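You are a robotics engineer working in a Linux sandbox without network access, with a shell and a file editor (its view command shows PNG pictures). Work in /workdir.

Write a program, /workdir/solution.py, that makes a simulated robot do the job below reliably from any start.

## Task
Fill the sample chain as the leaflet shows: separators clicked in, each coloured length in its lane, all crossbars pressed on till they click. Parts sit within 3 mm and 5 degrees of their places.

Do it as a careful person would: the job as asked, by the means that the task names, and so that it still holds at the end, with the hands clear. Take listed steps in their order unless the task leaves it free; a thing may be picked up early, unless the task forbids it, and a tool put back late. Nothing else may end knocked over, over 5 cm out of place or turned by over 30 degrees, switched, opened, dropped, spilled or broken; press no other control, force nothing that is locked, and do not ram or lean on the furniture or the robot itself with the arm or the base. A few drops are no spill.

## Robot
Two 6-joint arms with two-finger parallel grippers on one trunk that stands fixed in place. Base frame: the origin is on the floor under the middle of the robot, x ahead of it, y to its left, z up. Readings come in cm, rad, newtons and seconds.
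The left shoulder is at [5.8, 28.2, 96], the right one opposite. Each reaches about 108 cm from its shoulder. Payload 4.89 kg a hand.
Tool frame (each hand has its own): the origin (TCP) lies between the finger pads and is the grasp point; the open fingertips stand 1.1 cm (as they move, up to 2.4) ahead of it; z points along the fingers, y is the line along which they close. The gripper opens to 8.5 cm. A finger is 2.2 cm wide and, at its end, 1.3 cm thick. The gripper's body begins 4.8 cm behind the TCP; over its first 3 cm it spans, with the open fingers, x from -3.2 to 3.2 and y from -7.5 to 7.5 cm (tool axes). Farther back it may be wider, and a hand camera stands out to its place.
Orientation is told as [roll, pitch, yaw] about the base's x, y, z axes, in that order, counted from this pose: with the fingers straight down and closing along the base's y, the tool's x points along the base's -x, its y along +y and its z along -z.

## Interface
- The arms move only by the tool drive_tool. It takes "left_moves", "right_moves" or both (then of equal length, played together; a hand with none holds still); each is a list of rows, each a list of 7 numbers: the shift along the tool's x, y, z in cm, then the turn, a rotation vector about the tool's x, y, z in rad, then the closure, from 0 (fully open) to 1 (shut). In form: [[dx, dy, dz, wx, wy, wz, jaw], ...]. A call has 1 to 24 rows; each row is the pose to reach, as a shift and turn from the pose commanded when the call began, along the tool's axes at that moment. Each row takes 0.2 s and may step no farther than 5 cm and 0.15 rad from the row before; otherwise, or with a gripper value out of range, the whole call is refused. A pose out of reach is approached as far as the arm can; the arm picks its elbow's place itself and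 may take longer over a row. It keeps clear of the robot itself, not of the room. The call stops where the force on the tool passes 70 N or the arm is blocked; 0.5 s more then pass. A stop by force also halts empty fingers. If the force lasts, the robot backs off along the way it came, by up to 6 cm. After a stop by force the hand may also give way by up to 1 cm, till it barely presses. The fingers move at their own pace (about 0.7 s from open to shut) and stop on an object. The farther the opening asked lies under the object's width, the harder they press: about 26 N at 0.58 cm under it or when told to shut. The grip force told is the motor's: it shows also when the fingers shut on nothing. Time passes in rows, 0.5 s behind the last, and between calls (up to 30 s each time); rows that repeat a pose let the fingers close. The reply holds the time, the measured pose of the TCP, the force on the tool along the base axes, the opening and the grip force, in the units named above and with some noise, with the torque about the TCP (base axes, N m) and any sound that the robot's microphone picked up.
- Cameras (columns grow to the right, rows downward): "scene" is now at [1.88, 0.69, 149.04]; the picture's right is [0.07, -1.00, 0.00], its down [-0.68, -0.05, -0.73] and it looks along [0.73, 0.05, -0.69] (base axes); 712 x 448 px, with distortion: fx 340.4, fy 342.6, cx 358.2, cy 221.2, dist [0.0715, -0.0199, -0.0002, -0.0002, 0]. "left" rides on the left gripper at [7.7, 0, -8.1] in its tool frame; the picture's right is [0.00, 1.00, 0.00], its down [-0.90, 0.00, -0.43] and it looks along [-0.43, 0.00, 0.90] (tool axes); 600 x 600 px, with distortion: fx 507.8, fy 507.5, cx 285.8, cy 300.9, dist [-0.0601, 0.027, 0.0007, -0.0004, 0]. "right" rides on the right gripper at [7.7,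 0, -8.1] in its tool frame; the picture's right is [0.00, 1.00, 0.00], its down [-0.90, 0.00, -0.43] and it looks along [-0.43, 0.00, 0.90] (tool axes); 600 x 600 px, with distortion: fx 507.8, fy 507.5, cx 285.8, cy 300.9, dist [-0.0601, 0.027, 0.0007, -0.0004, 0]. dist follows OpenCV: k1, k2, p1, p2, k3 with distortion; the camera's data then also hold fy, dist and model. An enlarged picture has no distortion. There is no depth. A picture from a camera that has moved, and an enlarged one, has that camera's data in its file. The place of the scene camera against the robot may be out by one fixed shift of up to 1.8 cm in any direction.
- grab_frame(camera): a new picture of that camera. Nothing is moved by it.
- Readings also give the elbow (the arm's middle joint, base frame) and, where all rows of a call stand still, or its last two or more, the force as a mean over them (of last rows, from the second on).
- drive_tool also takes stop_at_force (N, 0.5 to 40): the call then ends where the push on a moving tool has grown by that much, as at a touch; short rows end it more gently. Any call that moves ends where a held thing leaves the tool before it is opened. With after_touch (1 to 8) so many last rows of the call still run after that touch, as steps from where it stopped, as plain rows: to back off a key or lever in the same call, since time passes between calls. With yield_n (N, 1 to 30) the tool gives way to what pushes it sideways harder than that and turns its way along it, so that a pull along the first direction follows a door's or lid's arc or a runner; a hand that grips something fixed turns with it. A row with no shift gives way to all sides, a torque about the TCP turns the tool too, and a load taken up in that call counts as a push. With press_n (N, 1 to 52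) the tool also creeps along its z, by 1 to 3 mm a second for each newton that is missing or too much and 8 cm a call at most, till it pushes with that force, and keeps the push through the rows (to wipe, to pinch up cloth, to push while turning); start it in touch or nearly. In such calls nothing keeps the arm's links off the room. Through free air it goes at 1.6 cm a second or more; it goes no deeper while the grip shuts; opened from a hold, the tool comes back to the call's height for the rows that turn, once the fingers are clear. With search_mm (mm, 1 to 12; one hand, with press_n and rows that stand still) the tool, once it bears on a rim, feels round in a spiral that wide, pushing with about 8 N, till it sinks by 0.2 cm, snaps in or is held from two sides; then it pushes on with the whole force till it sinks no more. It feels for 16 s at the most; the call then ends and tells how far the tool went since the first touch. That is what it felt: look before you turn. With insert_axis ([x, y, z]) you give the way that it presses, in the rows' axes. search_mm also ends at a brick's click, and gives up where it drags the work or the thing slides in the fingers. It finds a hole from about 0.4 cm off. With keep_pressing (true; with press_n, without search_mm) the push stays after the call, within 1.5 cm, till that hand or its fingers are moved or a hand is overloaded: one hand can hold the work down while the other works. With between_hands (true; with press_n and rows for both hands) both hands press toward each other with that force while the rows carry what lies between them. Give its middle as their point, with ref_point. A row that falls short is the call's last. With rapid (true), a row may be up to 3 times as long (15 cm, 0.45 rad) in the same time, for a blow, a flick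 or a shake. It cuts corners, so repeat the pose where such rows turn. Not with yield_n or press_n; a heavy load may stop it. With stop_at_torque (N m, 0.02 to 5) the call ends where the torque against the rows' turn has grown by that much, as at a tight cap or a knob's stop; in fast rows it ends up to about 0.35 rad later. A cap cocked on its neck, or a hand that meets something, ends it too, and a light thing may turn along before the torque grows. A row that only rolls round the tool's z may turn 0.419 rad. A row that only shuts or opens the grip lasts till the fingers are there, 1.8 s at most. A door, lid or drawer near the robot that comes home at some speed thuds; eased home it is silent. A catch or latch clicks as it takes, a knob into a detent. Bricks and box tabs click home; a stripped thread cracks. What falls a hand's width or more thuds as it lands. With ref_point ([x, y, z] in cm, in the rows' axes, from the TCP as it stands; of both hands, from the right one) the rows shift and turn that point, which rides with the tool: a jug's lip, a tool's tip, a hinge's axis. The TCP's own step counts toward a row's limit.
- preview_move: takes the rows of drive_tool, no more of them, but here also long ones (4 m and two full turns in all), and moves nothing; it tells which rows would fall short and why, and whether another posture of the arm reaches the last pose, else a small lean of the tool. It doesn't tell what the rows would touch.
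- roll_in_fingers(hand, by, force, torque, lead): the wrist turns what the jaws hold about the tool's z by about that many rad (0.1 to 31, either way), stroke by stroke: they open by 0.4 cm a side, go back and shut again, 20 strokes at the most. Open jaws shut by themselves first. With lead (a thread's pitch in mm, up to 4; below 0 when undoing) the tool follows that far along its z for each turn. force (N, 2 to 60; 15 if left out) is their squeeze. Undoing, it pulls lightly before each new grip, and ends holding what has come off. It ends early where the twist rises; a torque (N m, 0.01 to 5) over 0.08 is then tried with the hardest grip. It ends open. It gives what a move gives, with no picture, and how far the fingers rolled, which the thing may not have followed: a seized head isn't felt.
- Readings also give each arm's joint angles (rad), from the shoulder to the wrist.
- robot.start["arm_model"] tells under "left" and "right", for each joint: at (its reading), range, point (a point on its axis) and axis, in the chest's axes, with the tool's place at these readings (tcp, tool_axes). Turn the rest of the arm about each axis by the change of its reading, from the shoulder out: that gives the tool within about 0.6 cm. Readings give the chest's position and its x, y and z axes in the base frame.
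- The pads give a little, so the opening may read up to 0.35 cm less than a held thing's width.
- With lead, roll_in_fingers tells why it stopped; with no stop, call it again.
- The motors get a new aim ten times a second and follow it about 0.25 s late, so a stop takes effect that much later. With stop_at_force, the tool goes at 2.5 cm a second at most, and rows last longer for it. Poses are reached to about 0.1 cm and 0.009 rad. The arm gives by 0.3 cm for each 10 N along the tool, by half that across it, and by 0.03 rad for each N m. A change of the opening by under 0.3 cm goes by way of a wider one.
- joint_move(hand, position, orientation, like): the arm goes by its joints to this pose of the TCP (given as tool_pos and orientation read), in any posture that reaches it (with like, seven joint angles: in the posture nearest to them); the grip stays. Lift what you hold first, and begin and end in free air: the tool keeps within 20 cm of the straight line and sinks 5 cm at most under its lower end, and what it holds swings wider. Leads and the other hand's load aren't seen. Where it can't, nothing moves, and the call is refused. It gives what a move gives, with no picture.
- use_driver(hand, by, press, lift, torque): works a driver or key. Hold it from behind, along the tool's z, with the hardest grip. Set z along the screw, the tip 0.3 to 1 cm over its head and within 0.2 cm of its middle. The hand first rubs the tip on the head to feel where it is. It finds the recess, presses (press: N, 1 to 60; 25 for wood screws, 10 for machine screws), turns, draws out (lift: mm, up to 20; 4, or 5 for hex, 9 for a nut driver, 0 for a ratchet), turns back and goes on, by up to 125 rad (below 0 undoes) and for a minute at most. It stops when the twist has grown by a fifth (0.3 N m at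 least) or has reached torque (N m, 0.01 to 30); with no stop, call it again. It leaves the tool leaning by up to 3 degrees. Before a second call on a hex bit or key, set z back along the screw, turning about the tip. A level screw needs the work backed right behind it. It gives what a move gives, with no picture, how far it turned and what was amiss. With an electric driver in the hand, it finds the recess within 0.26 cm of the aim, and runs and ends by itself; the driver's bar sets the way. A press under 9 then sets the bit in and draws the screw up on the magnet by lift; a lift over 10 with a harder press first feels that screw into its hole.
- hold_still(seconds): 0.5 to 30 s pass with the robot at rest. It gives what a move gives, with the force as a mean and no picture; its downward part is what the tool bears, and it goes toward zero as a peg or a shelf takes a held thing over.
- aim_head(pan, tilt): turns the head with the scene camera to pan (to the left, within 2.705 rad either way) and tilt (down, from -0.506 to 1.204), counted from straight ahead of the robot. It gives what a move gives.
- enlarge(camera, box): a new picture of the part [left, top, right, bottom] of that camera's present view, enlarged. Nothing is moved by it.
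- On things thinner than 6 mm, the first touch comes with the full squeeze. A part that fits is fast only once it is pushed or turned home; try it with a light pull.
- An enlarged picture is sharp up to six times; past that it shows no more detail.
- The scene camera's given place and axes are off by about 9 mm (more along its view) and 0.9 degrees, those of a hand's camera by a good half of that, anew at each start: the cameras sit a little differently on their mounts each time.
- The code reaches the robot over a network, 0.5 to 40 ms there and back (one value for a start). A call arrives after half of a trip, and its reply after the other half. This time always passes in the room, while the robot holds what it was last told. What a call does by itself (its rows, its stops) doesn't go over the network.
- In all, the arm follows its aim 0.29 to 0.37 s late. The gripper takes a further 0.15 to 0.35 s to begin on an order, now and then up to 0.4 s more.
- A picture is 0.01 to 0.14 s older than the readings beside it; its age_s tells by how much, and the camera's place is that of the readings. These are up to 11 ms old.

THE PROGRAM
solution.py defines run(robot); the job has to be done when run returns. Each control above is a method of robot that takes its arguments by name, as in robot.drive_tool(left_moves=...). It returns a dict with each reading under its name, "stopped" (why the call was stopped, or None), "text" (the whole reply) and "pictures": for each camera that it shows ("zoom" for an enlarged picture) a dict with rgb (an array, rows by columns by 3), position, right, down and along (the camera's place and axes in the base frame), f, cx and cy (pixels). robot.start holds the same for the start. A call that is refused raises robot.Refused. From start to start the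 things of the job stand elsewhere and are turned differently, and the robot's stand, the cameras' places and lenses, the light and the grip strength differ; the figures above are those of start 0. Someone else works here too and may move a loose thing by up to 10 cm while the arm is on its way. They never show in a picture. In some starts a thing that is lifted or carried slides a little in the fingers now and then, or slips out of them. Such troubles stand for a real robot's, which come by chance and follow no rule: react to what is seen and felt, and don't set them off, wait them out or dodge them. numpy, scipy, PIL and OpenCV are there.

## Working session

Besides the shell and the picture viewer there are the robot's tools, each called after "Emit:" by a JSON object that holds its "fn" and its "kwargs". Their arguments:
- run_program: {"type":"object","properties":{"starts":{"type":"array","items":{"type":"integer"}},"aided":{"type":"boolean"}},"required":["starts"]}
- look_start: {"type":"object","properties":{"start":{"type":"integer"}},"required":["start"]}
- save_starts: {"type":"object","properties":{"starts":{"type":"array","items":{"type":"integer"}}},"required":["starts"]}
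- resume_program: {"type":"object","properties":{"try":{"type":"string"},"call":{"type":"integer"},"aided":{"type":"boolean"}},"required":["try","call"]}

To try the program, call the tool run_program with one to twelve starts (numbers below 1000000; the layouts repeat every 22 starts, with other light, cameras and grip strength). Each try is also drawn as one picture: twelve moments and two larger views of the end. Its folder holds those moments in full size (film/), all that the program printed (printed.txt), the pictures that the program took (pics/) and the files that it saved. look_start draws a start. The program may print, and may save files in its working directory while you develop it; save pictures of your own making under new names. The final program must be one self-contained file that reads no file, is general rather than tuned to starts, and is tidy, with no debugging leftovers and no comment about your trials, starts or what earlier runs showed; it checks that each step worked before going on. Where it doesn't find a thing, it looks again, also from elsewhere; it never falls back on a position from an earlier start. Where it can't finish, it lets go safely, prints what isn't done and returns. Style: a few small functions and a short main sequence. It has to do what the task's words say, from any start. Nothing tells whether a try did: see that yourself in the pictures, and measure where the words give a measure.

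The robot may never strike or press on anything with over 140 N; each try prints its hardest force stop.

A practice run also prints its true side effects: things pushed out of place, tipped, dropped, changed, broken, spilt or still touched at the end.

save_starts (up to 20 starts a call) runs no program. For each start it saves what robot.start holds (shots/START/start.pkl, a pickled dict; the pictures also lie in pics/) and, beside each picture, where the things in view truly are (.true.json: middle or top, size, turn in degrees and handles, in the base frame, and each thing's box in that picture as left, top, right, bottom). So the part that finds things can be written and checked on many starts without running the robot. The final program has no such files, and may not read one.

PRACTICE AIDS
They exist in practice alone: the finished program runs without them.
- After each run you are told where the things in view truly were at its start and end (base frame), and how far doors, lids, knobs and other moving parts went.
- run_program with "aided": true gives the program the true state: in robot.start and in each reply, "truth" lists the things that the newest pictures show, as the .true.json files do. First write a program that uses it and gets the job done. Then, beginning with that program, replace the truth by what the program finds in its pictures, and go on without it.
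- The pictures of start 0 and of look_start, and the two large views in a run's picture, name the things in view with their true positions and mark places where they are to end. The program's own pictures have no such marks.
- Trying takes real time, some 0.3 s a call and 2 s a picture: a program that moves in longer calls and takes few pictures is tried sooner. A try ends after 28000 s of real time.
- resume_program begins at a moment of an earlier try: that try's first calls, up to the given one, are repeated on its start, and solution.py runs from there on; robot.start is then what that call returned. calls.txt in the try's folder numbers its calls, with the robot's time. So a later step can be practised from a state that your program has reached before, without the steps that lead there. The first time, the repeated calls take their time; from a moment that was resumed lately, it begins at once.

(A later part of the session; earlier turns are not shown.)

```bash
cd /workdir && ls && wc -l src/*.py
```

```text
dev
pics
runs
shots
solution.py
src
start0
tmp
   96 src/a_core.py
  175 src/b_things.py
  216 src/c_pictures.py
  183 src/d_arms.py
   91 src/e_chain.py
  127 src/f_parts.py
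  118 src/g_plan.py
  133 src/h_bench.py
  275 src/i_actions.py
   57 src/z_main.py
 1471 total
```

```bash
cd /workdir && cat src/a_core.py src/b_things.py src/c_pictures.py
```

```text
"""Fill the sample chain: six separators, four coloured lengths, five crossbars.

Lengths are in cm. All poses are 4 x 4 matrices in the chain's frame: origin on the bench
under the chain's middle, x across the chain (away from the robot), y along it, z up.
"""
import contextlib
import functools
import itertools
from collections import namedtuple
from dataclasses import dataclass

import cv2
import numpy as np
from scipy.optimize import least_squares
from scipy.spatial.distance import cdist
from scipy.spatial.transform import Rotation

X, Y, Z = np.eye(3)
BENCH_HEIGHT = 74.0
FINGERS_DOWN = np.diag([-1.0, 1.0, -1.0, 1.0])
FULL_OPENING = 8.5
SAFE_Z = 6.5

FLOOR_Z, WALL_Z = 1.6, 5.0
LINKS = (-11.2, -5.6, 0.0, 5.6, 11.2)
SCREWS = np.array([[sx * x, sy * y, z] for x, y, z in ((6.9, 11.2, 2.5), (6.8, 17.3, 1.5))
                   for sx in (-1, 1) for sy in (-1, 1)])


class Failed(Exception):
    """A step did not work."""


# ---------------------------------------------------------------- geometry

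def unit(v):
    return np.asarray(v, float) / (np.linalg.norm(v, axis=-1, keepdims=True) + 1e-12)


def dot(a, b):
    return np.sum(a * b, axis=-1)


def pose(place=(0, 0, 0), axes=np.eye(3)):
    result = np.zeros(np.broadcast_shapes(np.shape(place)[:-1], np.shape(axes)[:-2]) + (4, 4))
    result[..., :3, :3], result[..., :3, 3], result[..., 3, 3] = axes, place, 1
    return result


def slide(direction, by=1.0):
    return pose(np.multiply.outer(by, direction))


def spin(axis, by=1.0):
    return pose(axes=Rotation.from_rotvec(np.multiply.outer(by, axis)).as_matrix())


def step(six):
    """The pose of a shift and a rotation vector."""
    return slide(six[:3]) @ spin(six[3:])


def step_of(p):
    return np.r_[p[:3, 3], Rotation.from_matrix(p[:3, :3]).as_rotvec()]


def angle_between(a, b):
    return np.arccos(np.clip((np.sum(a[..., :3, :3] * b[..., :3, :3], axis=(-1, -2)) - 1) / 2, -1, 1))


inverse = np.linalg.inv


def apply(p, points):
    """The points moved by a pose, or by each of many poses."""
    return np.asarray(points, float) @ np.swapaxes(p[..., :3, :3], -1, -2) + (p[:, None] if p.ndim > 2 else p)[..., :3, 3]


def lifted(p, by):
    return slide(Z, by) @ p


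def span(low, high, spacing):
    return np.linspace(low, high, int(np.ceil(abs(high - low) / spacing - 1e-6)) + 1)


def lattice(*values):
    return np.stack(np.meshgrid(*values, indexing="ij"), -1).reshape(-1, len(values)).astype(float)


def plane(xs, ys, z):
    return lattice(xs, ys, [z]).reshape(len(xs), len(ys), 3)


CAMERA = slide([7.7, 0.0, -8.1]) @ spin(Y, -0.447) @ spin(Z, np.pi / 2)
EITHER_WAY = spin(Z, [0, np.pi])


# ---------------------------------------------------------------- the things on the bench

def boxes(*sizes):
    """Boxes given as (middle x, middle y, length in x, length in y, bottom, top)."""
    return np.array([[[x - a / 2, y - b / 2, low], [x + a / 2, y + b / 2, high]] for x, y, a, b, low, high in sizes])


def skin(shape, spacing):
    """Points all over the boxes' faces."""
    grids = [(lattice(*(span(a, b, spacing) for a, b in box.T)), box) for box in shape]
    return np.vstack([grid[np.isclose(grid[:, None], box).any((1, 2))] for grid, box in grids])


@dataclass(eq=False)
class Kind:
    """The form and colour of a thing. Its first boxes make its body; a part has depths at which it is gripped."""
    name: str
    colour: str
    shape: np.ndarray
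    depths: tuple = ()
    round: bool = False
    body: int = 1

    @property
    def size(self):
        return np.ptp(self.shape[:self.body], axis=(0, 1))

    @property
    def middle(self):
        return self.shape[:self.body, 0].min(0) + self.size / 2

    @property
    def rest(self):
        """The height of its origin when it stands on the bench."""
        return -self.shape[:, 0, 2].min()

    def points(self):
        return skin(self.shape, 0.4)

    def core(self):
        """Points well within its body."""
        return self.middle + self.size * lattice(*(span(-0.35, 0.35, 0.5 / s) for s in self.size))

    def edges(self):
        """Points on the edges of its body, each with its direction and its two faces' normals."""
        found = []
        for box, a, first, second in itertools.product(self.shape[:self.body], range(3), (-1, 1), (-1, 1)):
            half, (along, b, c) = np.ptp(box, axis=0) / 2, np.roll(np.eye(3), -a, axis=0)
            for share in span(-1, 1, max(0.06, 0.15 / half[a]))[1:-1]:
                found.append((box.mean(0) + half * (share * along + first * b + second * c), along, first * b, second * c))
        return np.swapaxes(found, 0, 1)


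@dataclass(eq=False)
class Thing:
    kind: Kind
    at: np.ndarray
    measured: bool = False

    @property
    def place(self):
        return self.at[:3, 3]

    @property
    def middle(self):
        return apply(self.at, self.kind.middle)

    @property
    def points(self):
        return apply(self.at, self.kind.points)

    @property
    def width(self):
        """Its size along y, the line along which the fingers close if it is in the tool's frame."""
        return round(self.kind.size[abs(self.at[1, :3]).argmax()], 1)

    def lies_like(self, other):
        return self.kind is other.kind and cdist(self.points[::7], other.points).min(1).max() < 0.5


CHAIN = Kind("chain", "dark", boxes(*[(side * 5.4, 0, 0.8, 32, 1.0, WALL_Z) for side in (-1, 1)],
                                    *[(0, link, 10, 2.4, 1.0, FLOOR_Z) for link in LINKS]))
PLATE = Kind("plate", "pale", boxes((0, 0, 15.8, 36.8, 0, 1.0), *[(x, y, 0.9, 0.9, 1.0, z) for x, y, z in SCREWS],
                                    *[(x, y, 2.2, 2.4, 1.0, 2.0) for x, y, z in SCREWS[:4]]))
BACKDROP = Kind("leaflet and bins", "pale", boxes((48, 0, 29, 54, 0, 3), (49, 0, 27, 54, 3, 8), (50, 0, 24, 150, 0, 12),
                                                  (50, 0, 24, 54, 12, 17), (52, 0, 20, 54, 17, 34)))
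SOCKETS = lattice([-4.5, 0, 4.5], [-2.8, 2.8], [3.3])
STAND = Kind("stand", "blue", boxes((0, 0, 14, 11, -0.6, 0), *[(x, y, 1.3, 2.4, 0, 0.6) for x, y, _ in SOCKETS]))
TRAY = Kind("tray", "yellow", boxes((0, 0, 22.4, 10, -0.4, 0), *[(0, y, 22.4, 0.8, 0, 1.4) for y in (-3.2, 3.2)]))
RACK = Kind("rack", "yellow", boxes((0, 0, 24.4, 14.4, -0.4, 0), *[(x, 0, 2.2, 14.4, 0, 1.7) for x in (-11.1, 11.1)]))
SEPARATOR = Kind("separator", "pale", boxes((0, 0, 0.4, 2.0, -2.5, 0), (0, 0, 0.7, 2.2, -2.7, -2.5),
                                            (0, 0, 0.4, 1.4, -3.2, -2.7)),
                 (1.6, 1.2, 0.9, 0.7, 0.55, 0.45, 0.35, 0.27), body=3)
BAR = Kind("crossbar", "dark", boxes((0, 0, 11.6, 2.0, -0.6, 0), *[(x, 0, 0.36, 1.4, -1.3, -0.6) for x in (-4.8, 4.8)]),
           (0.9, 0.75, 0.6, 0.5, 0.4))

SLOTS = [slide([x, y, 4.3]) for y in (-5.6, 5.6) for x in (2.6, 0, -2.6)]
NOTCHES = [slide([0, link, WALL_Z]) for link in (-5.6, 5.6, 0.0, 11.2, -11.2)]
LANES = {Kind(f"{colour} length", colour, boxes((0, 0, 34, 2 * r, -r, r)), (r + 0.55, r + 0.35), round=True):
         slide([x, 0, FLOOR_Z + r]) @ spin(Z, np.pi / 2)
         for colour, r, x in (("blue", 0.6, -1.3), ("grey", 0.7, 1.3), ("orange", 0.8, -3.9), ("green", 0.6, 3.9))}
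SEATS = [(SEPARATOR, slot) for slot in SLOTS] + list(LANES.items()) + [(BAR, notch) for notch in NOTCHES]
FIXED = [Thing(kind, np.eye(4)) for kind in (CHAIN, PLATE, BACKDROP)]


def upper_face(thing):
    """The frame, within the thing's own, of the face of its body that looks up, and the body's half size in it."""
    turns = np.vstack([spin(Y, np.arange(4) * np.pi / 2), spin(X, [-np.pi / 2, np.pi / 2])])
    turn = turns[(thing.at @ turns)[:, 2, 2].argmax()]
    half = abs(thing.kind.size @ turn[:3, :3]) / 2
    return slide(thing.kind.middle) @ turn @ slide(Z, half[2]), half


def upright(thing):
    return thing.at[2, 2] > 0.7


def on_edge(thing):
    return thing.kind is BAR and abs(thing.at[2, 1]) > 0.65


def fingertip(opening):
    """How far the fingertips stand ahead of the TCP."""
    return np.sqrt(5.75 ** 2 - (opening / 2 - 0.57) ** 2) - 3.33


@functools.cache
def hand(opening):
    """The gripper as a kind of thing, in the tool's frame."""
    tip, half = fingertip(opening), opening / 2
    fingers = [(0, side * (half + 0.65), 2.2, 1.3, tip - 3.9, tip) for side in (-1, 1)]
    knuckles = [(0, side * (half + 2.55), 2.6, 2.5, tip - 4.5, tip - min(2.45 + opening / 4, 3.25)) for side in (-1, 1)]
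    links = [(0, side * (half + 1.55), 3.6, 3.1, tip - 6.0, tip - 3.7) for side in (-1, 1)]
    links += [(0, side * (4.3 + opening / 6.25), 4, 4, -7.5, -3.4) for side in (-1, 1)]
    body = [(0, 0, 6.4, 9, -7.5, -4.8), (-0.8, 0, 9.4, 9, -12, -7.5), (7.8, 0, 4.2, 2.8, -12, -7.4)]
    kind = Kind("hand", "dark", boxes(*fingers, *knuckles, *links, *body))
    kind.points = np.vstack([skin(kind.shape[:2], 0.45), skin(kind.shape[2:6], 0.9), skin(kind.shape[6:], 2.0)])
    return kind


class Relief:
    """The height of whatever stands on the bench, cell by cell."""

    CELL, CORNER = 0.1, np.array([-20.0, -72.0])

    def __init__(self, things):
        self.heights, self.widened = np.zeros((640, 1440), np.float32), {}
        for thing in things:
            for box in thing.kind.shape:
                self.add(box, thing.at, thing.kind.round)

    def add(self, box, at, rounded):
        cells = np.ix_(*(np.arange(c.min(), c.max() + 1) for c in self.cells(apply(at, lattice(*box.T)))))
        along_x, along_y, upward, origin = inverse(at)[:3].T[..., None, None]
        ground = origin + sum(way * (corner + self.CELL * c) for way, corner, c in zip((along_x, along_y), self.CORNER, cells))
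        crossings = (box[..., None, None] - ground) / (upward + 1e-9)
        bottom, top = crossings.min(0).max(0), crossings.max(0).min(0)
        sunk = box[1, 1] - np.sqrt(np.maximum(box[1, 1] ** 2 - ground[1] ** 2, 0)) if rounded else 0
        self.heights[cells] = np.maximum(self.heights[cells], (top - sunk) * (bottom < top))

    def cells(self, points):
        return tuple(np.clip((points[..., k] - self.CORNER[k]) / self.CELL + 0.5, 0, size - 1).astype(int)
                     for k, size in enumerate(self.heights.shape))

    def gap(self, points, margin):
        """How far the points stay above everything within the margin of them."""
        size = 2 * int(round(margin / self.CELL)) + 1
        if size not in self.widened:
            self.widened[size] = cv2.dilate(self.heights, np.ones((size, size), np.uint8))
        return (points[..., 2] - self.widened[size][self.cells(points)]).min(-1)


# ---------------------------------------------------------------- pictures

HUES = {"orange": (20, 11), "yellow": (46, 14), "green": (120, 40), "blue": (218, 25)}


def ramp(values, zero, one):
    return np.clip((values - zero) / (one - zero), 0, 1).astype(np.float32)


def likeness(picture, colour):
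    """1 where the picture has this colour, 0 where it hasn't."""
    hue, saturation, value = cv2.split(cv2.cvtColor(picture, cv2.COLOR_RGB2HSV))
    if colour in HUES:
        middle, width = HUES[colour]
        return ramp(abs(hue - middle), width * 1.2, width * 0.8) * ramp(saturation, 0.3, 0.45) * ramp(value, 0.1, 0.2)
    plain = ramp(saturation * value, 0.24, 0.14)
    if colour == "dark":
        return plain * ramp(value, 0.62, 0.46)
    return plain * ramp(value, 0.08, 0.2) * (ramp(value, 0.8, 0.66) if colour == "grey" else 1)


class View:
    """An undistorted picture with the pose of its camera, and the hand if that shows in it."""

    def __init__(self, picture, eye, own=()):
        rgb = np.float32(picture["rgb"])
        self.grey = rgb.mean(2)
        self.colours = cv2.GaussianBlur(rgb, (0, 0), 0.8) / (np.percentile(rgb.max(2), 80) * eye.tint)
        self.f, self.centre = picture["f"], np.array([picture["cx"], picture["cy"]])
        axes = np.column_stack([picture["right"], picture["down"], picture["along"]])
        self.told = pose(picture["position"], Rotation.from_matrix(axes).as_matrix())
        self.eye, self.own, self.likenesses = eye, list(own), {}

    @property
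    def pose(self):
        return inverse(self.eye.chain) @ self.told @ self.eye.mount

    def project(self, points):
        q = apply(inverse(self.pose), points)
        return q[..., :2] / np.maximum(q[..., 2:], 1e-3) * self.f + self.centre

    def scale(self, points):
        """Pixels per cm at these points."""
        return self.f / np.linalg.norm(points - self.pose[:3, 3], axis=-1)

    def sample(self, image, points, outside=0.0):
        uv = self.project(points).astype(np.float32)
        flat = uv.reshape(-1, 2)
        flat = np.resize(flat, (-(-len(flat) // 512), 512, 2))
        got = cv2.remap(image, flat, None, cv2.INTER_LINEAR, borderValue=(outside,) * 4)
        count = uv.size // 2
        return got.reshape((-1,) + image.shape[2:])[:count].reshape(uv.shape[:-1] + image.shape[2:])

    def likeness(self, colour):
        if colour not in self.likenesses:
            self.likenesses[colour] = likeness(self.colours, colour)
        return self.likenesses[colour]

    def clear_of(self, things, points, colour=None):
        """1 where the picture shows neither the hand, nor things of that colour, nor any that may hide the points."""
        mask, back = np.ones_like(self.grey), inverse(self.pose)
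        for thing in [*things, *self.own]:
            sight = apply(inverse(thing.at), np.vstack([points, self.pose[:3, 3]]))
            for box in thing.kind.shape:
                behind = (sight < box[0]).all(0).any() or (sight > box[1]).all(0).any()
                corners = apply(thing.at, lattice(*(box + np.array([[-1], [1]]) * (0 if thing.kind.round else 0.2)).T))
                if apply(back, corners)[:, 2].min() > 1 and (thing.kind.colour == colour or not behind):
                    cv2.fillConvexPoly(mask, cv2.convexHull(np.int32(np.rint(self.project(corners)))), 0)
        return mask


class Eye:
    """A camera, with what has been learnt about its mount, its colour cast and the chain's place."""

    def __init__(self, robot, name, chain):
        self.robot, self.name, self.chain, self.mount = robot, name, chain, np.eye(4)
        self.lens, self.tint = robot.start["pictures"][name], np.ones(3, np.float32)

    def picture(self, told=None, points=None, own=()):
        """The whole view, or the part that holds the points (seen from the camera pose told)."""
        size = np.array(self.lens["rgb"].shape[1::-1], float)
        low, high = np.zeros(2), size
        if points is not None:
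            q = apply(inverse(inverse(self.chain) @ told @ self.mount), points)
            uv = q[:, :2] / np.maximum(q[:, 2:], 1.0) * self.lens["f"] + [self.lens["cx"], self.lens["cy"]]
            half = size / 2 * np.clip((np.ptp(uv, axis=0) / size).max(), 1 / 6, 1)
            middle = np.clip((uv.min(0) + uv.max(0)) / 2, half, size - half)
            low, high = middle - half, middle + half
        reply = self.robot.enlarge(camera=self.name, box=[int(round(c)) for c in (*low, *high)])
        return View(reply["pictures"]["zoom"], self, own)

    def balance(self, view):
        """Take the colour cast from the bare bench."""
        bench = view.colours[(view.likeness("pale") > 0.9) & (view.colours.max(2) > 0.75)]
        tint = np.median(bench, axis=0) * self.tint if len(bench) else self.tint
        self.tint = tint / tint.max()


def locate(kind, views, height, known=(), area=((-14, 33), (-66, 66))):
    """Yield the likeliest flat-lying poses of such a thing at that height, each with its score up to 1."""
    half = kind.size[:2] / 2
    cell = 0.3 if half[1] < 2 else 0.5
    rim = int(np.hypot(*half + 1.5) / cell)
    grid = plane(*(np.arange(a - rim * cell, b + rim * cell, cell) for a, b in area), height)
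    masks = [view.clear_of(known, lattice(*area, [height + 0.1]), kind.colour) for view in views]
    seen = sum(view.sample(mask, grid) for view, mask in zip(views, masks))
    alike = sum(view.sample(mask * view.likeness(kind.colour), grid) for view, mask in zip(views, masks))
    alike, unlike = np.array([alike, seen - alike]) / np.maximum(seen, 1)
    offsets, grid = plane(*[np.arange(-rim, rim + 1) * cell] * 2, 0), grid[rim:-rim, rim:-rim]
    best, yaws = np.zeros((2, *grid.shape[:2]), np.float32)
    for yaw in np.arange(0, np.pi, min(0.08, 0.5 / half[0])):
        outside = (abs(apply(spin(Z, -yaw), offsets)[..., :2]) - half).max(-1)
        inner, around = ramp(outside, 0, -cell), np.float32((outside > 0.5) & (outside < 1.3))
        score = (cv2.matchTemplate(alike, inner / inner.sum() - around / around.sum(), cv2.TM_CCORR)
                 - cv2.matchTemplate(unlike, inner / inner.sum() / 2, cv2.TM_CCORR))
        yaws[score > best] = yaw
        best = np.maximum(best, score)
    while best.max() > 0:
        cell = np.unravel_index(best.argmax(), best.shape)
        at = slide(grid[cell]) @ spin(Z, float(yaws[cell]))
        yield float(best[cell]), at
        best[(abs(apply(inverse(at), grid)[..., :2]) < half + [1.5, 1.0]).all(-1)] = 0


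def ground_plan(view, place):
    """Points of the bench round that place, and the picture's brightness at them."""
    grid = place + plane(span(-22, 22, 0.1), span(-22, 22, 0.1), 1.2)
    return grid, view.sample(view.colours.mean(2), grid, 1.0) + 0.1


def changes(view, place, before, explained):
    """Yield where a separator may have come since the earlier ground plan of this view, each with its score."""
    (grid, now), near = ground_plan(view, place), np.ones((3, 3), np.uint8)
    now *= 128 / np.float32(cv2.medianBlur(np.uint8(np.clip(128.5 * now / before, 32, 255)), 71))
    change = ramp(np.maximum(now - cv2.dilate(before, near), cv2.erode(before, near) - now), 0.03, 0.09)
    mask = view.sample(view.clear_of(explained, place + lattice([-40, 40], [-40, 40], [-1])), grid) * (grid[..., 0] > -15)
    score = cv2.GaussianBlur(change * cv2.erode(mask, near, iterations=4), (0, 0), 10)
    while score.max() > 0:
        cell = np.unravel_index(score.argmax(), score.shape)
        yield 2 * float(score[cell]), slide(grid[cell] - SEPARATOR.middle)
        score[np.linalg.norm(grid - grid[cell], axis=-1) < 3.0] = 0


def outline(kind, camera):
    """Points on the edges that the camera sees (all in the thing's frame), their normals, and which are contour."""
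    if kind.round:
        length, radius, _ = kind.shape[0, 1]
        facing = unit(camera * [0, 1, 1])
        across = np.cross(facing, X)
        sides = lattice(span(-length, length, 0.5), [-radius, radius], [0])
        ends = lattice([-length, length], span(-0.25, 0.25, 0.05) * radius, [radius])
        ends[:, 2] *= np.sign(length - np.sign(ends[:, 0]) * camera[0])
        points = np.vstack([sides, ends]) @ [X, across, facing]
        tangents = np.repeat([X, across], [len(sides), len(ends)], axis=0)
        outward, faces = points * [0, 1, 1], np.ones(len(points))
        outward[len(sides):] = points[len(sides):] * X
    else:
        points, tangents, first, second = kind.edges
        outward, faces = first + second, sum(dot(face, camera - points) > 0 for face in (first, second))
    normals = unit(np.cross(tangents, points - camera))
    normals *= np.sign(dot(normals, outward))[:, None]
    return points[faces > 0], normals[faces > 0], faces[faces > 0] == 1


def edges_near(thing, view, reach, mask):
    """For each point of the outline: how far outward the picture has an edge, and how clear that is."""
    points, normals, contour = outline(thing.kind, apply(inverse(thing.at), view.pose[:3, 3]))
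    used = (view.sample(mask, apply(thing.at, points)) > 0.9) & (contour | (reach < 0.25))
    points, normals, contour = points[used], normals[used], contour[used]
    if not used.any():
        return points, normals, np.zeros(0), np.zeros(0), np.zeros(0)
    offsets = np.linspace(-reach, reach, 31)
    pixel = max(1.2 / float(view.scale(thing.place)), reach / 20)

    def along(image, by):
        return view.sample(image, apply(thing.at, points[:, None] + (offsets[:, None] + by) * normals[:, None]))

    strength = np.linalg.norm(along(view.colours, pixel) - along(view.colours, -pixel), axis=-1)
    strength *= along(mask, 2 * pixel) * along(mask, -2 * pixel)
    if thing.kind.colour != "pale":
        inner, outer = (along(view.likeness(thing.kind.colour), side * pixel) for side in (-2.5, 2.5))
        strength *= np.where(contour[:, None], np.clip(inner - outer, 0.2, 1), inner * outer)
    best = (strength * np.exp(-(offsets / reach) ** 2)).argmax(1)
    peak = strength * (abs(np.arange(31) - best[:, None]) <= 2)
    trust = np.where(normals @ thing.at[2, :3] < -0.25, 0.2, 1)
    return points, normals, peak ** 2 @ offsets / (dot(peak, peak) + 1e-9), ramp(peak.max(1), 0.02, 0.12), trust


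def coloured_share(thing, views, masks):
    """How much of the thing's place in the pictures has its colour."""
    core = apply(thing.at, thing.kind.core)
    shown = np.array([view.sample(mask, core) for view, mask in zip(views, masks)])
    return np.sum(shown * [view.sample(view.likeness(thing.kind.colour), core) for view in views]) / (shown.sum() + 1)


def fit(thing, views, freedom, reach=1.0, others=()):
    """Move the thing till its outline lies on edges in the pictures; returns the share that does.

    The columns of freedom are the steps, in the thing's frame, by which it may well be off.
    """
    start = thing.at
    masks = [view.clear_of(others, thing.points * [1, 1, 0] + Z * thing.points[:, 2].max()) for view in views]
    finest = max(0.12, 2.5 / min(float(view.scale(thing.place)) for view in views))
    for reach in np.maximum(reach * np.array([1, 1, 0.6, 0.35, 0.22, 0.15, 0]), finest):
        found = [edges_near(thing, view, reach, mask) for view, mask in zip(views, masks)]
        points, normals, gaps, clear, trust = map(np.concatenate, zip(*found))
        rows, change = np.hstack([normals, np.cross(points, normals)]), np.zeros(6)
        prior = reach ** 2 * inverse(freedom @ freedom.T)
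        for _ in range(5):
            weighted = rows.T * clear * trust / (1 + (4 * (gaps - rows @ change) / reach) ** 2)
            change = np.linalg.solve(weighted @ rows + prior, weighted @ gaps - prior @ step_of(inverse(start) @ thing.at))
        thing.at = thing.at @ step(change)
    support = (clear * trust) @ (abs(gaps - rows @ change) < finest / 2) / max(trust.sum(), 30)
    return float(support * ramp(coloured_share(thing, views, masks), 0.4, 0.8))
```

```bash
cd /workdir && cat src/d_arms.py src/e_chain.py src/f_parts.py
```

```text
# ---------------------------------------------------------------- arms

def aimed(target, distance, heading, slant, roll=0.0):
    """The tool pose whose camera faces the target along the heading, slanted from straight down."""
    camera = slide(target) @ spin(Z, heading) @ spin(Y, -slant) @ FINGERS_DOWN @ spin(Z, np.pi / 2 + roll)
    return camera @ slide(Z, -distance) @ inverse(CAMERA)


def backed(tool, by):
    """The tool drawn back from a grip: as nearly upward as the fingers' plane allows."""
    return slide(unit(Z - tool[2, 1] * tool[:3, 1]), by) @ tool


class Arm:
    """One arm with its gripper and its camera."""

    OFFSET, WRIST, HAND, REACH = 13.4, 10.0, 24.2, 80.8

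    def __init__(self, robot, name, chain, readings, tried):
        self.robot, self.name, self.readings, self.tried = robot, name, readings, tried
        self.side = 1 if name == "left" else -1
        self.eye = Eye(robot, name, chain)
        self.opening, self.load = FULL_OPENING, None
        self.foot = np.add(robot.start["chest position"], [6.0, 42.0 * self.side, 0.0])

    def reading(self, key):
        return np.array(self.readings[f"{self.name}_{key}"], float)

    @property
    def pose(self):
        turned = pose(self.reading("tool_pos"), Rotation.from_euler("xyz", self.reading("orientation")).as_matrix())
        return inverse(self.eye.chain) @ turned @ FINGERS_DOWN

    @property
    def base(self):
        return apply(inverse(self.eye.chain), self.foot)

    def wrist(self, place, z):
        """How far the arm is stretched, and the tool's x axis at zero roll of the wrist."""
        centre = place - self.HAND * z - self.base
        aside = np.arcsin(np.minimum(1.0, self.OFFSET / np.hypot(centre[..., 0], centre[..., 1])))
        heading = np.arctan2(centre[..., 1], centre[..., 0]) + self.side * aside
        ahead = np.stack([np.cos(heading), np.sin(heading), 0 * heading], -1)
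        link = unit(np.cross(z, np.cross(Z, ahead)))
        joint = centre - self.WRIST * link
        return np.hypot(dot(joint, ahead), joint[..., 2]), -link

    def posture(self, tool):
        stretch, x = self.wrist(tool[..., :3, 3], tool[..., :3, 2])
        return stretch, np.arctan2(dot(x, tool[..., :3, 1]), dot(x, tool[..., :3, 0]))

    def strain(self, tool):
        """How awkward the pose is for the arm; inf if it is out of reach."""
        stretch, roll = self.posture(tool)
        lean = np.arccos(np.clip(-tool[..., 2, 2], -1, 1))
        cost = 3 * lean ** 2 + 0.15 * np.maximum(stretch - self.REACH + 4, 0) + 0.03 * roll ** 2
        return np.where((stretch > 35) & (stretch < self.REACH) & (abs(roll) < 2.9) & (lean < 1.2), cost, np.inf)

    def between(self, a, b, share):
        """The pose on the way from a to b, with the wrist kept within its range."""
        place = a[:3, 3] + share * (b[:3, 3] - a[:3, 3])
        if angle_between(a, b) < 0.5 and abs(self.posture(a)[1] - self.posture(b)[1]) < 1.5:
            return pose(place, (a @ spin(step_of(inverse(a) @ b)[3:], share))[:3, :3])
        z = unit(a[:3, 2] + share * (b[:3, 2] - a[:3, 2]))
        roll = (1 - share) * self.posture(a)[1] + share * self.posture(b)[1]
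        x = apply(spin(z, -roll), self.wrist(place, z)[1])
        return pose(place, np.column_stack([x, np.cross(z, x), z]))

    def path(self, a, b, pace):
        """Poses from a to b in steps that a row may take."""
        least = max(np.linalg.norm(b[:3, 3] - a[:3, 3]) / pace, angle_between(a, b) / 0.12, 1)
        for count in itertools.count(int(np.ceil(least))):
            poses = np.array([self.between(a, b, k / count) for k in range(count + 1)])
            if angle_between(poses[1:], poses[:-1]).max() < 0.12:
                return list(poses[1:])

    def drive(self, poses, **options):
        """Play the poses as rows; returns why the arm stopped, if it did."""
        start = inverse(self.pose)
        rows = [[*step_of(start @ p).tolist(), 1 - self.opening / FULL_OPENING] for p in poses]
        self.readings.update(heard=None)
        try:
            self.readings.update(self.robot.drive_tool(**{f"{self.name}_moves": rows}, **options))
        except self.robot.Refused as refusal:
            raise Failed(f"a move was refused: {refusal}") from None
        lost = self.load and ("left the tool" in (self.readings["stopped"] or "") or not self.holds(self.load))
        if lost and not self.clicked:
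            name, self.load = self.load.kind.name, None
            raise Failed(f"the {name} slipped out")
        return self.readings["stopped"]

    @property
    def clicked(self):
        return "snap" in str(self.readings["heard"])

    def holds(self, load):
        return -0.5 < self.reading("grip_width") - load.width < 0.2 and self.reading("grip_force") > 2.5

    def take(self, kind, at):
        """Note that the part at that pose sits midway between the fingers."""
        held = inverse(self.pose) @ at
        self.load = Thing(kind, slide(Y, -apply(held, kind.middle)[1]) @ held)

    def grip(self, kind, at, gently=False):
        """Shut the fingers on the part; gently where the pads get so little of it that they would ride over it."""
        part = Thing(kind, inverse(self.pose) @ at)
        for opening in (part.width - 0.28, part.width - 0.48) if gently else (0.0,):
            self.set_fingers(opening)
            if self.holds(part):
                return self.take(kind, at)
        raise Failed(f"the fingers missed the {kind.name}")

    def reluctance(self, tools):
        """The cost of doing once more what has come to nothing at these places."""
        return 3.0 * sum(np.linalg.norm(tools[:, :3, 3] - place, axis=1) < 1.0 for place in self.tried)

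    def move(self, *goals, pace=4.0, **options):
        """Go through the goals in turn; returns why the arm stopped, if it did."""
        poses = [self.pose]
        for goal in goals:
            poses += self.path(poses[-1], goal, pace)
        for chunk in np.array_split(np.array(poses[1:]), -(-(len(poses) - 1) // 20)):
            if self.drive(chunk, **options):
                return self.readings["stopped"]
        return None

    def short_of(self, goal):
        return np.linalg.norm(self.pose[:3, 3] - goal[:3, 3])

    def settle(self, goal):
        """Take out what a long move leaves over."""
        for _ in range(3):
            if self.short_of(goal) > 0.035 or angle_between(self.pose, goal) > 0.006:
                self.move(goal)

    def reach_to(self, goal, slack=0.1):
        """Go there gently; nothing may be in the way before the last bit."""
        if self.move(goal, pace=0.5, stop_at_force=4) and self.short_of(goal) > slack:
            raise Failed("something is in the hand's way")

    def set_fingers(self, opening):
        self.opening = opening
        self.drive([self.pose] * 2)

    def raised(self, tool):
        """The pose, lifted as far as hand and load need to pass over everything."""
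        points = hand(self.load.width if self.load else self.opening).points
        points = np.vstack([points, self.load.points]) if self.load else points
        return lifted(tool, max(0.0, SAFE_Z - apply(tool, points)[:, 2].min()))

    def rise(self):
        start = lifted(self.pose, 2.0) if self.load else backed(self.pose, 2.0)
        self.move(start, self.raised(start), pace=1.2)

    def go(self, goal):
        """Travel to the goal, or to right above it if it lies low."""
        start = self.raised(self.pose)
        way = [self.raised(p) for p in self.path(start, self.raised(goal), 3.6)]
        if self.move(start, *way, way[-1]) or self.short_of(way[-1]) > 2.0:
            raise Failed(f"the {self.name} arm did not get there")

    def park(self):
        rest = inverse(self.eye.chain) @ slide(self.foot + [42, 20 * self.side, 8]) @ FINGERS_DOWN
        if self.short_of(rest) > 2.0:
            self.go(rest)

    def look(self, points=None):
        own = Thing(hand(round(float(self.reading("grip_width")), 1)), self.pose)
        return self.eye.picture(self.eye.chain @ self.pose @ CAMERA, points, [own])

    def look_at(self, target, sight, distance, relief, width=40):
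        """A picture of the target from as near that direction as the arm can come."""
        self.opening = FULL_OPENING
        tools = aimed(target, distance, *lattice(span(0, 6.0, 0.26), span(0, 0.9, 0.15), span(0, 5.8, 0.52)).T)
        cost = (8 * np.linalg.norm((tools @ CAMERA)[:, :3, 2] - sight, axis=1) + self.strain(tools)
                + 0.4 * abs(self.posture(tools)[1] - self.posture(self.pose)[1]))
        for tool in tools[np.argsort(cost)[:np.isfinite(cost).sum()]]:
            if relief.gap(apply(tool, hand(FULL_OPENING).points), 1.5) > 2.0:
                self.go(tool)
                return self.look(target + lattice(*[(-width / 2, width / 2)] * 2, [0]))
        raise Failed(f"the {self.name} camera can't see that place")


# ---------------------------------------------------------------- finding the chain

def chain_offset(view, reach, angles):
    """The shift and turn on the bench that lay the chain's black ladder on the picture."""
    walls = lattice([-5.4, 5.4], span(-14, 14, 1.4), [2.0, 3.2, 4.3])
    rungs = lattice(span(-4, 4, 1), LINKS, [FLOOR_Z])
    gaps = lattice(span(-2, 4, 1), [-14, -8.4, -2.8, 2.8, 8.4, 14], [1.0])
    around = np.vstack([lattice([-9.5, 11], span(-15, 15, 1.5), [0]), lattice(span(-6, 6, 1.5), [-18, 18], [1])])
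    dark = cv2.GaussianBlur(view.likeness("dark"), (0, 0), 0.25 * float(view.scale(np.zeros(3))))
    best = np.zeros(3)
    for spacing, width, turns in ((max(0.4, reach / 30), reach, angles), (0.2, 1.0, span(-0.04, 0.04, 0.02))):
        shifts = best * [1, 1, 0] + lattice(span(-width, width, spacing), span(-width, width, spacing), [0])
        tried = []
        for angle in best[2] + np.asarray(turns):
            score = sum(weight * view.sample(dark, shifts[:, None] + apply(spin(Z, angle), part), 0.3).mean(1)
                        for weight, part in ((1, walls), (0.7, rungs), (-0.8, gaps), (-0.6, around)))
            tried.append((score.max(), *shifts[score.argmax(), :2], angle))
        top, *best = max(tried)
        best = np.array(best)
    return top, slide(best * [1, 1, 0]) @ spin(Z, best[2])


def find_screw(view, near, reach):
    """The pixel of the hexagon socket of the screw near that point, or None."""
    cell, rim = 0.04, 10
    offsets = np.arange(-int(reach / cell) - rim, int(reach / cell) + rim + 1) * cell
    points = near + plane(offsets, offsets, 0)
    patch = view.sample(view.grey, points)
    radius = np.hypot(*np.mgrid[-rim:rim + 1, -rim:rim + 1]) * cell
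    head, mask = cv2.GaussianBlur(np.float32(radius > 0.2), (0, 0), 1), np.float32(radius < 0.35)
    kernel = (head - head[mask > 0].mean()) * mask
    contrast = cv2.matchTemplate(patch, kernel / (kernel ** 2).sum(), cv2.TM_CCORR)
    match = np.nan_to_num(cv2.matchTemplate(patch, head, cv2.TM_CCOEFF_NORMED, mask=mask), posinf=0, neginf=0)
    match *= np.clip(contrast / 40, 0, 1)
    i, j = np.add(np.unravel_index(match[1:-1, 1:-1].argmax(), np.subtract(match.shape, 2)), 1)
    if match[i, j] < 0.75:
        return None
    peak = [(a - c) / (2 * (a - 2 * b + c) - 1e-9) for a, b, c in (match[i - 1:i + 2, j], match[i, j - 1:j + 2])]
    return view.project(points[i + rim, j + rim] + cell * np.clip([*peak, 0], -1, 1))


def sightings(view, offset, reach):
    found = [(view, screw, find_screw(view, apply(offset, screw), reach)) for screw in SCREWS]
    return [item for item in found if item[2] is not None]


def adjust(eye, seen, chain_doubt, mount_doubt):
    """Fit the camera's mount and the chain's place to the screws seen; returns their errors."""
    chain, mount = eye.chain, step_of(eye.mount)

    def errors(x):
        eye.mount, eye.chain = step(x[:6]), chain @ step([*x[6:9], 0, 0, x[9]])
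        misses = [(view.project(screw) - uv) / view.scale(screw) for view, screw, uv in seen]
        return np.r_[0.02 * x[:6] / mount_doubt, 0.02 * x[6:] / chain_doubt, np.ravel(misses)]

    x = least_squares(errors, np.r_[mount, np.zeros(4)], loss="soft_l1", f_scale=0.04).x
    return np.linalg.norm(errors(x)[10:].reshape(-1, 2), axis=1)


def calibrate(arm):
    """Look at the chain's screws from all round, which gives the camera's mount and the chain's place."""
    doubts = np.array([5, 5, 2, 0.3]), np.array([0.8, 0.8, 0.8, 0.01, 0.01, 0.01])
    views, seen = [], []
    for distance, heading, slant in ((36, 1.6, 0.1), (30, 2.5, -0.35), (29, 1.6, 0.6), (33, 0, 0.55),
                                     (30, -1.5, 0.65), (31, -1.0, 0.2)):
        tools = slide(unit(arm.base * [1, 1, 0]), span(0, 15, 1)) @ aimed(2 * Z, distance, arm.side * heading, slant)
        for tool in tools[np.isfinite(arm.strain(tools))][:1]:
            arm.go(tool)
            views.append(arm.look())
            arm.eye.balance(views[-1])
            _, offset = chain_offset(views[-1], 3.0 if seen else 6.0, [0.0] if seen else span(-0.15, 0.15, 0.05))
            if not seen:
                arm.eye.chain, offset = arm.eye.chain @ offset, np.eye(4)
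            seen += sightings(views[-1], offset, 0.8)
            adjust(arm.eye, seen, *doubts)
    for reach in (0.4, 0.2):
        seen = [item for view in views for item in sightings(view, np.eye(4), reach)]
        misses = adjust(arm.eye, seen, *doubts)
    if len(seen) < 14 or np.median(misses) > 0.08:
        raise Failed("the chain's screws were not found")


def calibrate_head(view, chain):
    """Fit the scene camera's mount to the chain's place as the hands have found it."""
    eye = view.eye
    seen = sightings(view, chain_offset(view, 2.0, [0.0])[1], 0.8)
    eye.mount, eye.chain = inverse(view.told) @ chain @ inverse(eye.chain) @ view.told @ eye.mount, chain
    if len(seen) >= 4:
        adjust(eye, seen, np.full(4, 1e-3), np.array([1, 1, 1.5, 0.015, 0.015, 0.015]))


# ---------------------------------------------------------------- measuring things

FREE = np.diag([2, 2, 2, 0.05, 0.3, 0.3])
TUMBLED = np.diag([1, 1, 1, 0.4, 0.4, 0.4])
IN_HAND = np.diag([0.5, 0.1, 0.3, 0.002, 0.1, 0.005])


def level(at):
    """The freedom of a thing at that pose to slide and turn on what it lies on."""
    return np.kron(np.eye(2), at[:3, :3].T) @ np.diag([2, 2, 0.01, 0.001, 0.001, 0.3])


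def best_fit(kind, guesses, views, freedom, others, reach=1.0):
    """The support and pose of the best fit from these poses."""
    things = [Thing(kind, at) for at in guesses]
    supports = [fit(thing, views, freedom, reach, others) for thing in things]
    return max(supports), things[np.argmax(supports)].at


def on_ray(at, view, height):
    """The pose moved along the camera's line of sight to that height."""
    ray = at[:3, 3] - view.pose[:3, 3]
    return slide(ray, (height - at[2, 3]) / ray[2]) @ at


def grooves(at, view):
    """How strongly the three grooves of a crossbar's top show on this face."""
    face = view.sample(view.grey, apply(at, plane(span(-3.6, 3.6, 0.1), span(-0.66, 0.66, 0.02), 0)), np.nan)
    ridges = face - cv2.blur(face, (9, 1))
    return float(np.std(np.median(np.nan_to_num(ridges / (face + 10)), axis=0)))


def levelled(at):
    """The pose turned about its x axis till its y axis is level and its z axis looks up."""
    across = unit(np.cross(Z, at[:3, 0]))
    return pose(at[:3, 3], np.column_stack([at[:3, 0], across, np.cross(at[:3, 0], across)]))


def footing(kind):
    """The part's skin, a little shrunk so that what only stands beside it doesn't count."""
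    return kind.middle + (kind.points - kind.middle) * [0.97, 0.3 if kind.round else 0.88, 0.97]


def rested(part, relief):
    """The pose in which the part would come to rest if it were let down where it is."""
    face = upper_face(part)[0]
    top = part.at @ face
    pitch, roll = lattice(span(-0.36, 0.36, 0.012), [0] if part.kind.round else span(-0.45, 0.45, 0.09)).T
    poses = slide(top[:3, 3]) @ spin(Z, np.arctan2(top[1, 0], top[0, 0])) @ spin(Y, pitch) @ spin(X, roll) @ inverse(face)
    gaps = relief.gap(apply(poses, footing(part.kind)), 0)
    best = np.argmax(gaps - 0.01 * part.kind.size.max() * abs(pitch) - 0.05 * abs(roll))
    return lifted(poses[best], -gaps[best])


def grounded(part, support, views, others):
    """The part's support and pose, resting on known things if the pictures allow that; none if it is inside the chain."""
    low = rested(part, Relief(others))
    low_support, low = best_fit(part.kind, [low], views, level(low), others, 0.4)
    alike = abs(low[2, 3] - part.place[2]) < 0.7 and not on_edge(part)
    if low_support > support - 0.15 * alike:
        return low_support, low
    return support * (Relief(FIXED).gap(apply(part.at, footing(part.kind)), 0) > -0.5), part.at


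def right_way_up(at, views):
    """A crossbar's pose, turned over if its upper face shows no grooves."""
    upright, turned = sorted((at, at @ slide(Z, -0.6) @ spin(X, np.pi)), key=lambda p: -p[2, 2])
    plain = np.median([grooves(upright, view) for view in views]) < 0.018
    return turned if upright[2, 2] > 0.7 and plain else upright


def measure_long(kind, near, flat, views, others):
    """Fit a crossbar or a length at any height and slope."""
    heights, slope = ((0.8, 2.2, 3.8, 5.6), 0.1) if kind.round else ((1.1, 2.2, 3.5, 4.9), 0.2)
    guesses = [on_ray(flat, views[0], z) @ spin(Y, pitch) for z in heights for pitch in (0, -slope, slope)]
    if kind is BAR:
        guesses += [on_ray(flat, views[0], z) @ spin(X, roll) for z in (1.2, 2.3) for roll in (-1.15, 1.15)]
    support, at = best_fit(kind, [near, *guesses], views, FREE, others)
    return grounded(Thing(kind, levelled(at) if kind.round else right_way_up(at, views)), support, views, others)


def edge_maps(view, tolerance):
    """For each of eight directions: how clear an edge across it the picture has within so many pixels."""
    du, dv = (cv2.Sobel(view.colours.mean(2), -1, *order, scale=1 / 8) for order in ((1, 0), (0, 1)))
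    clear, angle = ramp(np.hypot(du, dv), 0.008, 0.03), np.arctan2(dv, du)
    disc = cv2.getStructuringElement(cv2.MORPH_ELLIPSE, (2 * round(tolerance) + 1,) * 2)
    return np.array([cv2.dilate(clear * np.cos(angle - k * np.pi / 8) ** 8, disc) for k in range(8)])


def separator_guesses(place, views, others):
    """The poses over that place of the bench in which a separator's outline lies best on edges in the pictures."""
    tumbles = np.vstack([spin(Y, [1.3, 1.64, 1.9]), spin(X, span(0, np.pi, np.pi / 12))])
    poses = (slide(place) @ spin(Z, np.arange(24) * np.pi / 12)[:, None] @ tumbles).reshape(-1, 4, 4)
    poses = poses @ slide(-SEPARATOR.middle)
    poses = lifted(poses, -apply(poses, SEPARATOR.points)[..., 2].min(1))
    shifts = lattice(span(-2.2, 2.2, 0.2), span(-2.2, 2.2, 0.2), [0, 0.5, 1.0, 1.6])
    scores = np.zeros((len(poses), len(shifts)))
    for view in views:
        mask = np.pad(view.clear_of(others, place + shifts + 2.2 * Z)[1:-1, 1:-1], 1)
        worth, flat = (edge_maps(view, 0.12 * float(view.scale(place))) - 0.5) * mask, [1, mask.shape[1]]
        offsets = np.int32(np.rint(view.project(place + shifts) - view.project(place)) @ flat)
        for at, score in zip(poses, scores):
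            points, normals, _ = (each[::3] for each in outline(SEPARATOR, apply(inverse(at), view.pose[:3, 3])))
            pixels, outer = view.project(apply(at, points)), view.project(apply(at, points + 0.1 * normals))
            directions = np.rint(np.arctan2(*(outer - pixels).T[::-1]) * 8 / np.pi) % 8
            score += worth.take(offsets[:, None] + np.int32(np.rint(pixels) @ flat + directions * mask.size), mode="clip").sum(1)
    return [slide(shifts[scores[k].argmax()]) @ poses[k] for k in np.argsort(-scores.max(1))[:6]]


def measure_separator(place, views, others):
    guesses = separator_guesses(place * [1, 1, 0], views, others)
    support, at = best_fit(SEPARATOR, guesses, views, TUMBLED, others, 0.4)
    gap = Relief(others).gap(apply(at, footing(SEPARATOR)), 0)
    return 0.75 * support * (-0.75 < gap < 0.45), lifted(at, -gap * (abs(gap) < 0.25))


def measure(thing, views, others):
    """The support and pose of a thing near its known place, from a view from above and slanting ones."""
    kind, near = thing.kind, thing.at
    if kind is SEPARATOR:
        return measure_separator(thing.middle, views, others)
    _, flat = next(locate(kind, views[:1], near[2, 3], others, [(c - 7, c + 7) for c in thing.place[:2]]), (0, near))
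    if kind.depths:
        return measure_long(kind, near, flat, views, others)
    return best_fit(kind, [near, flat], views, level(flat), others)
```

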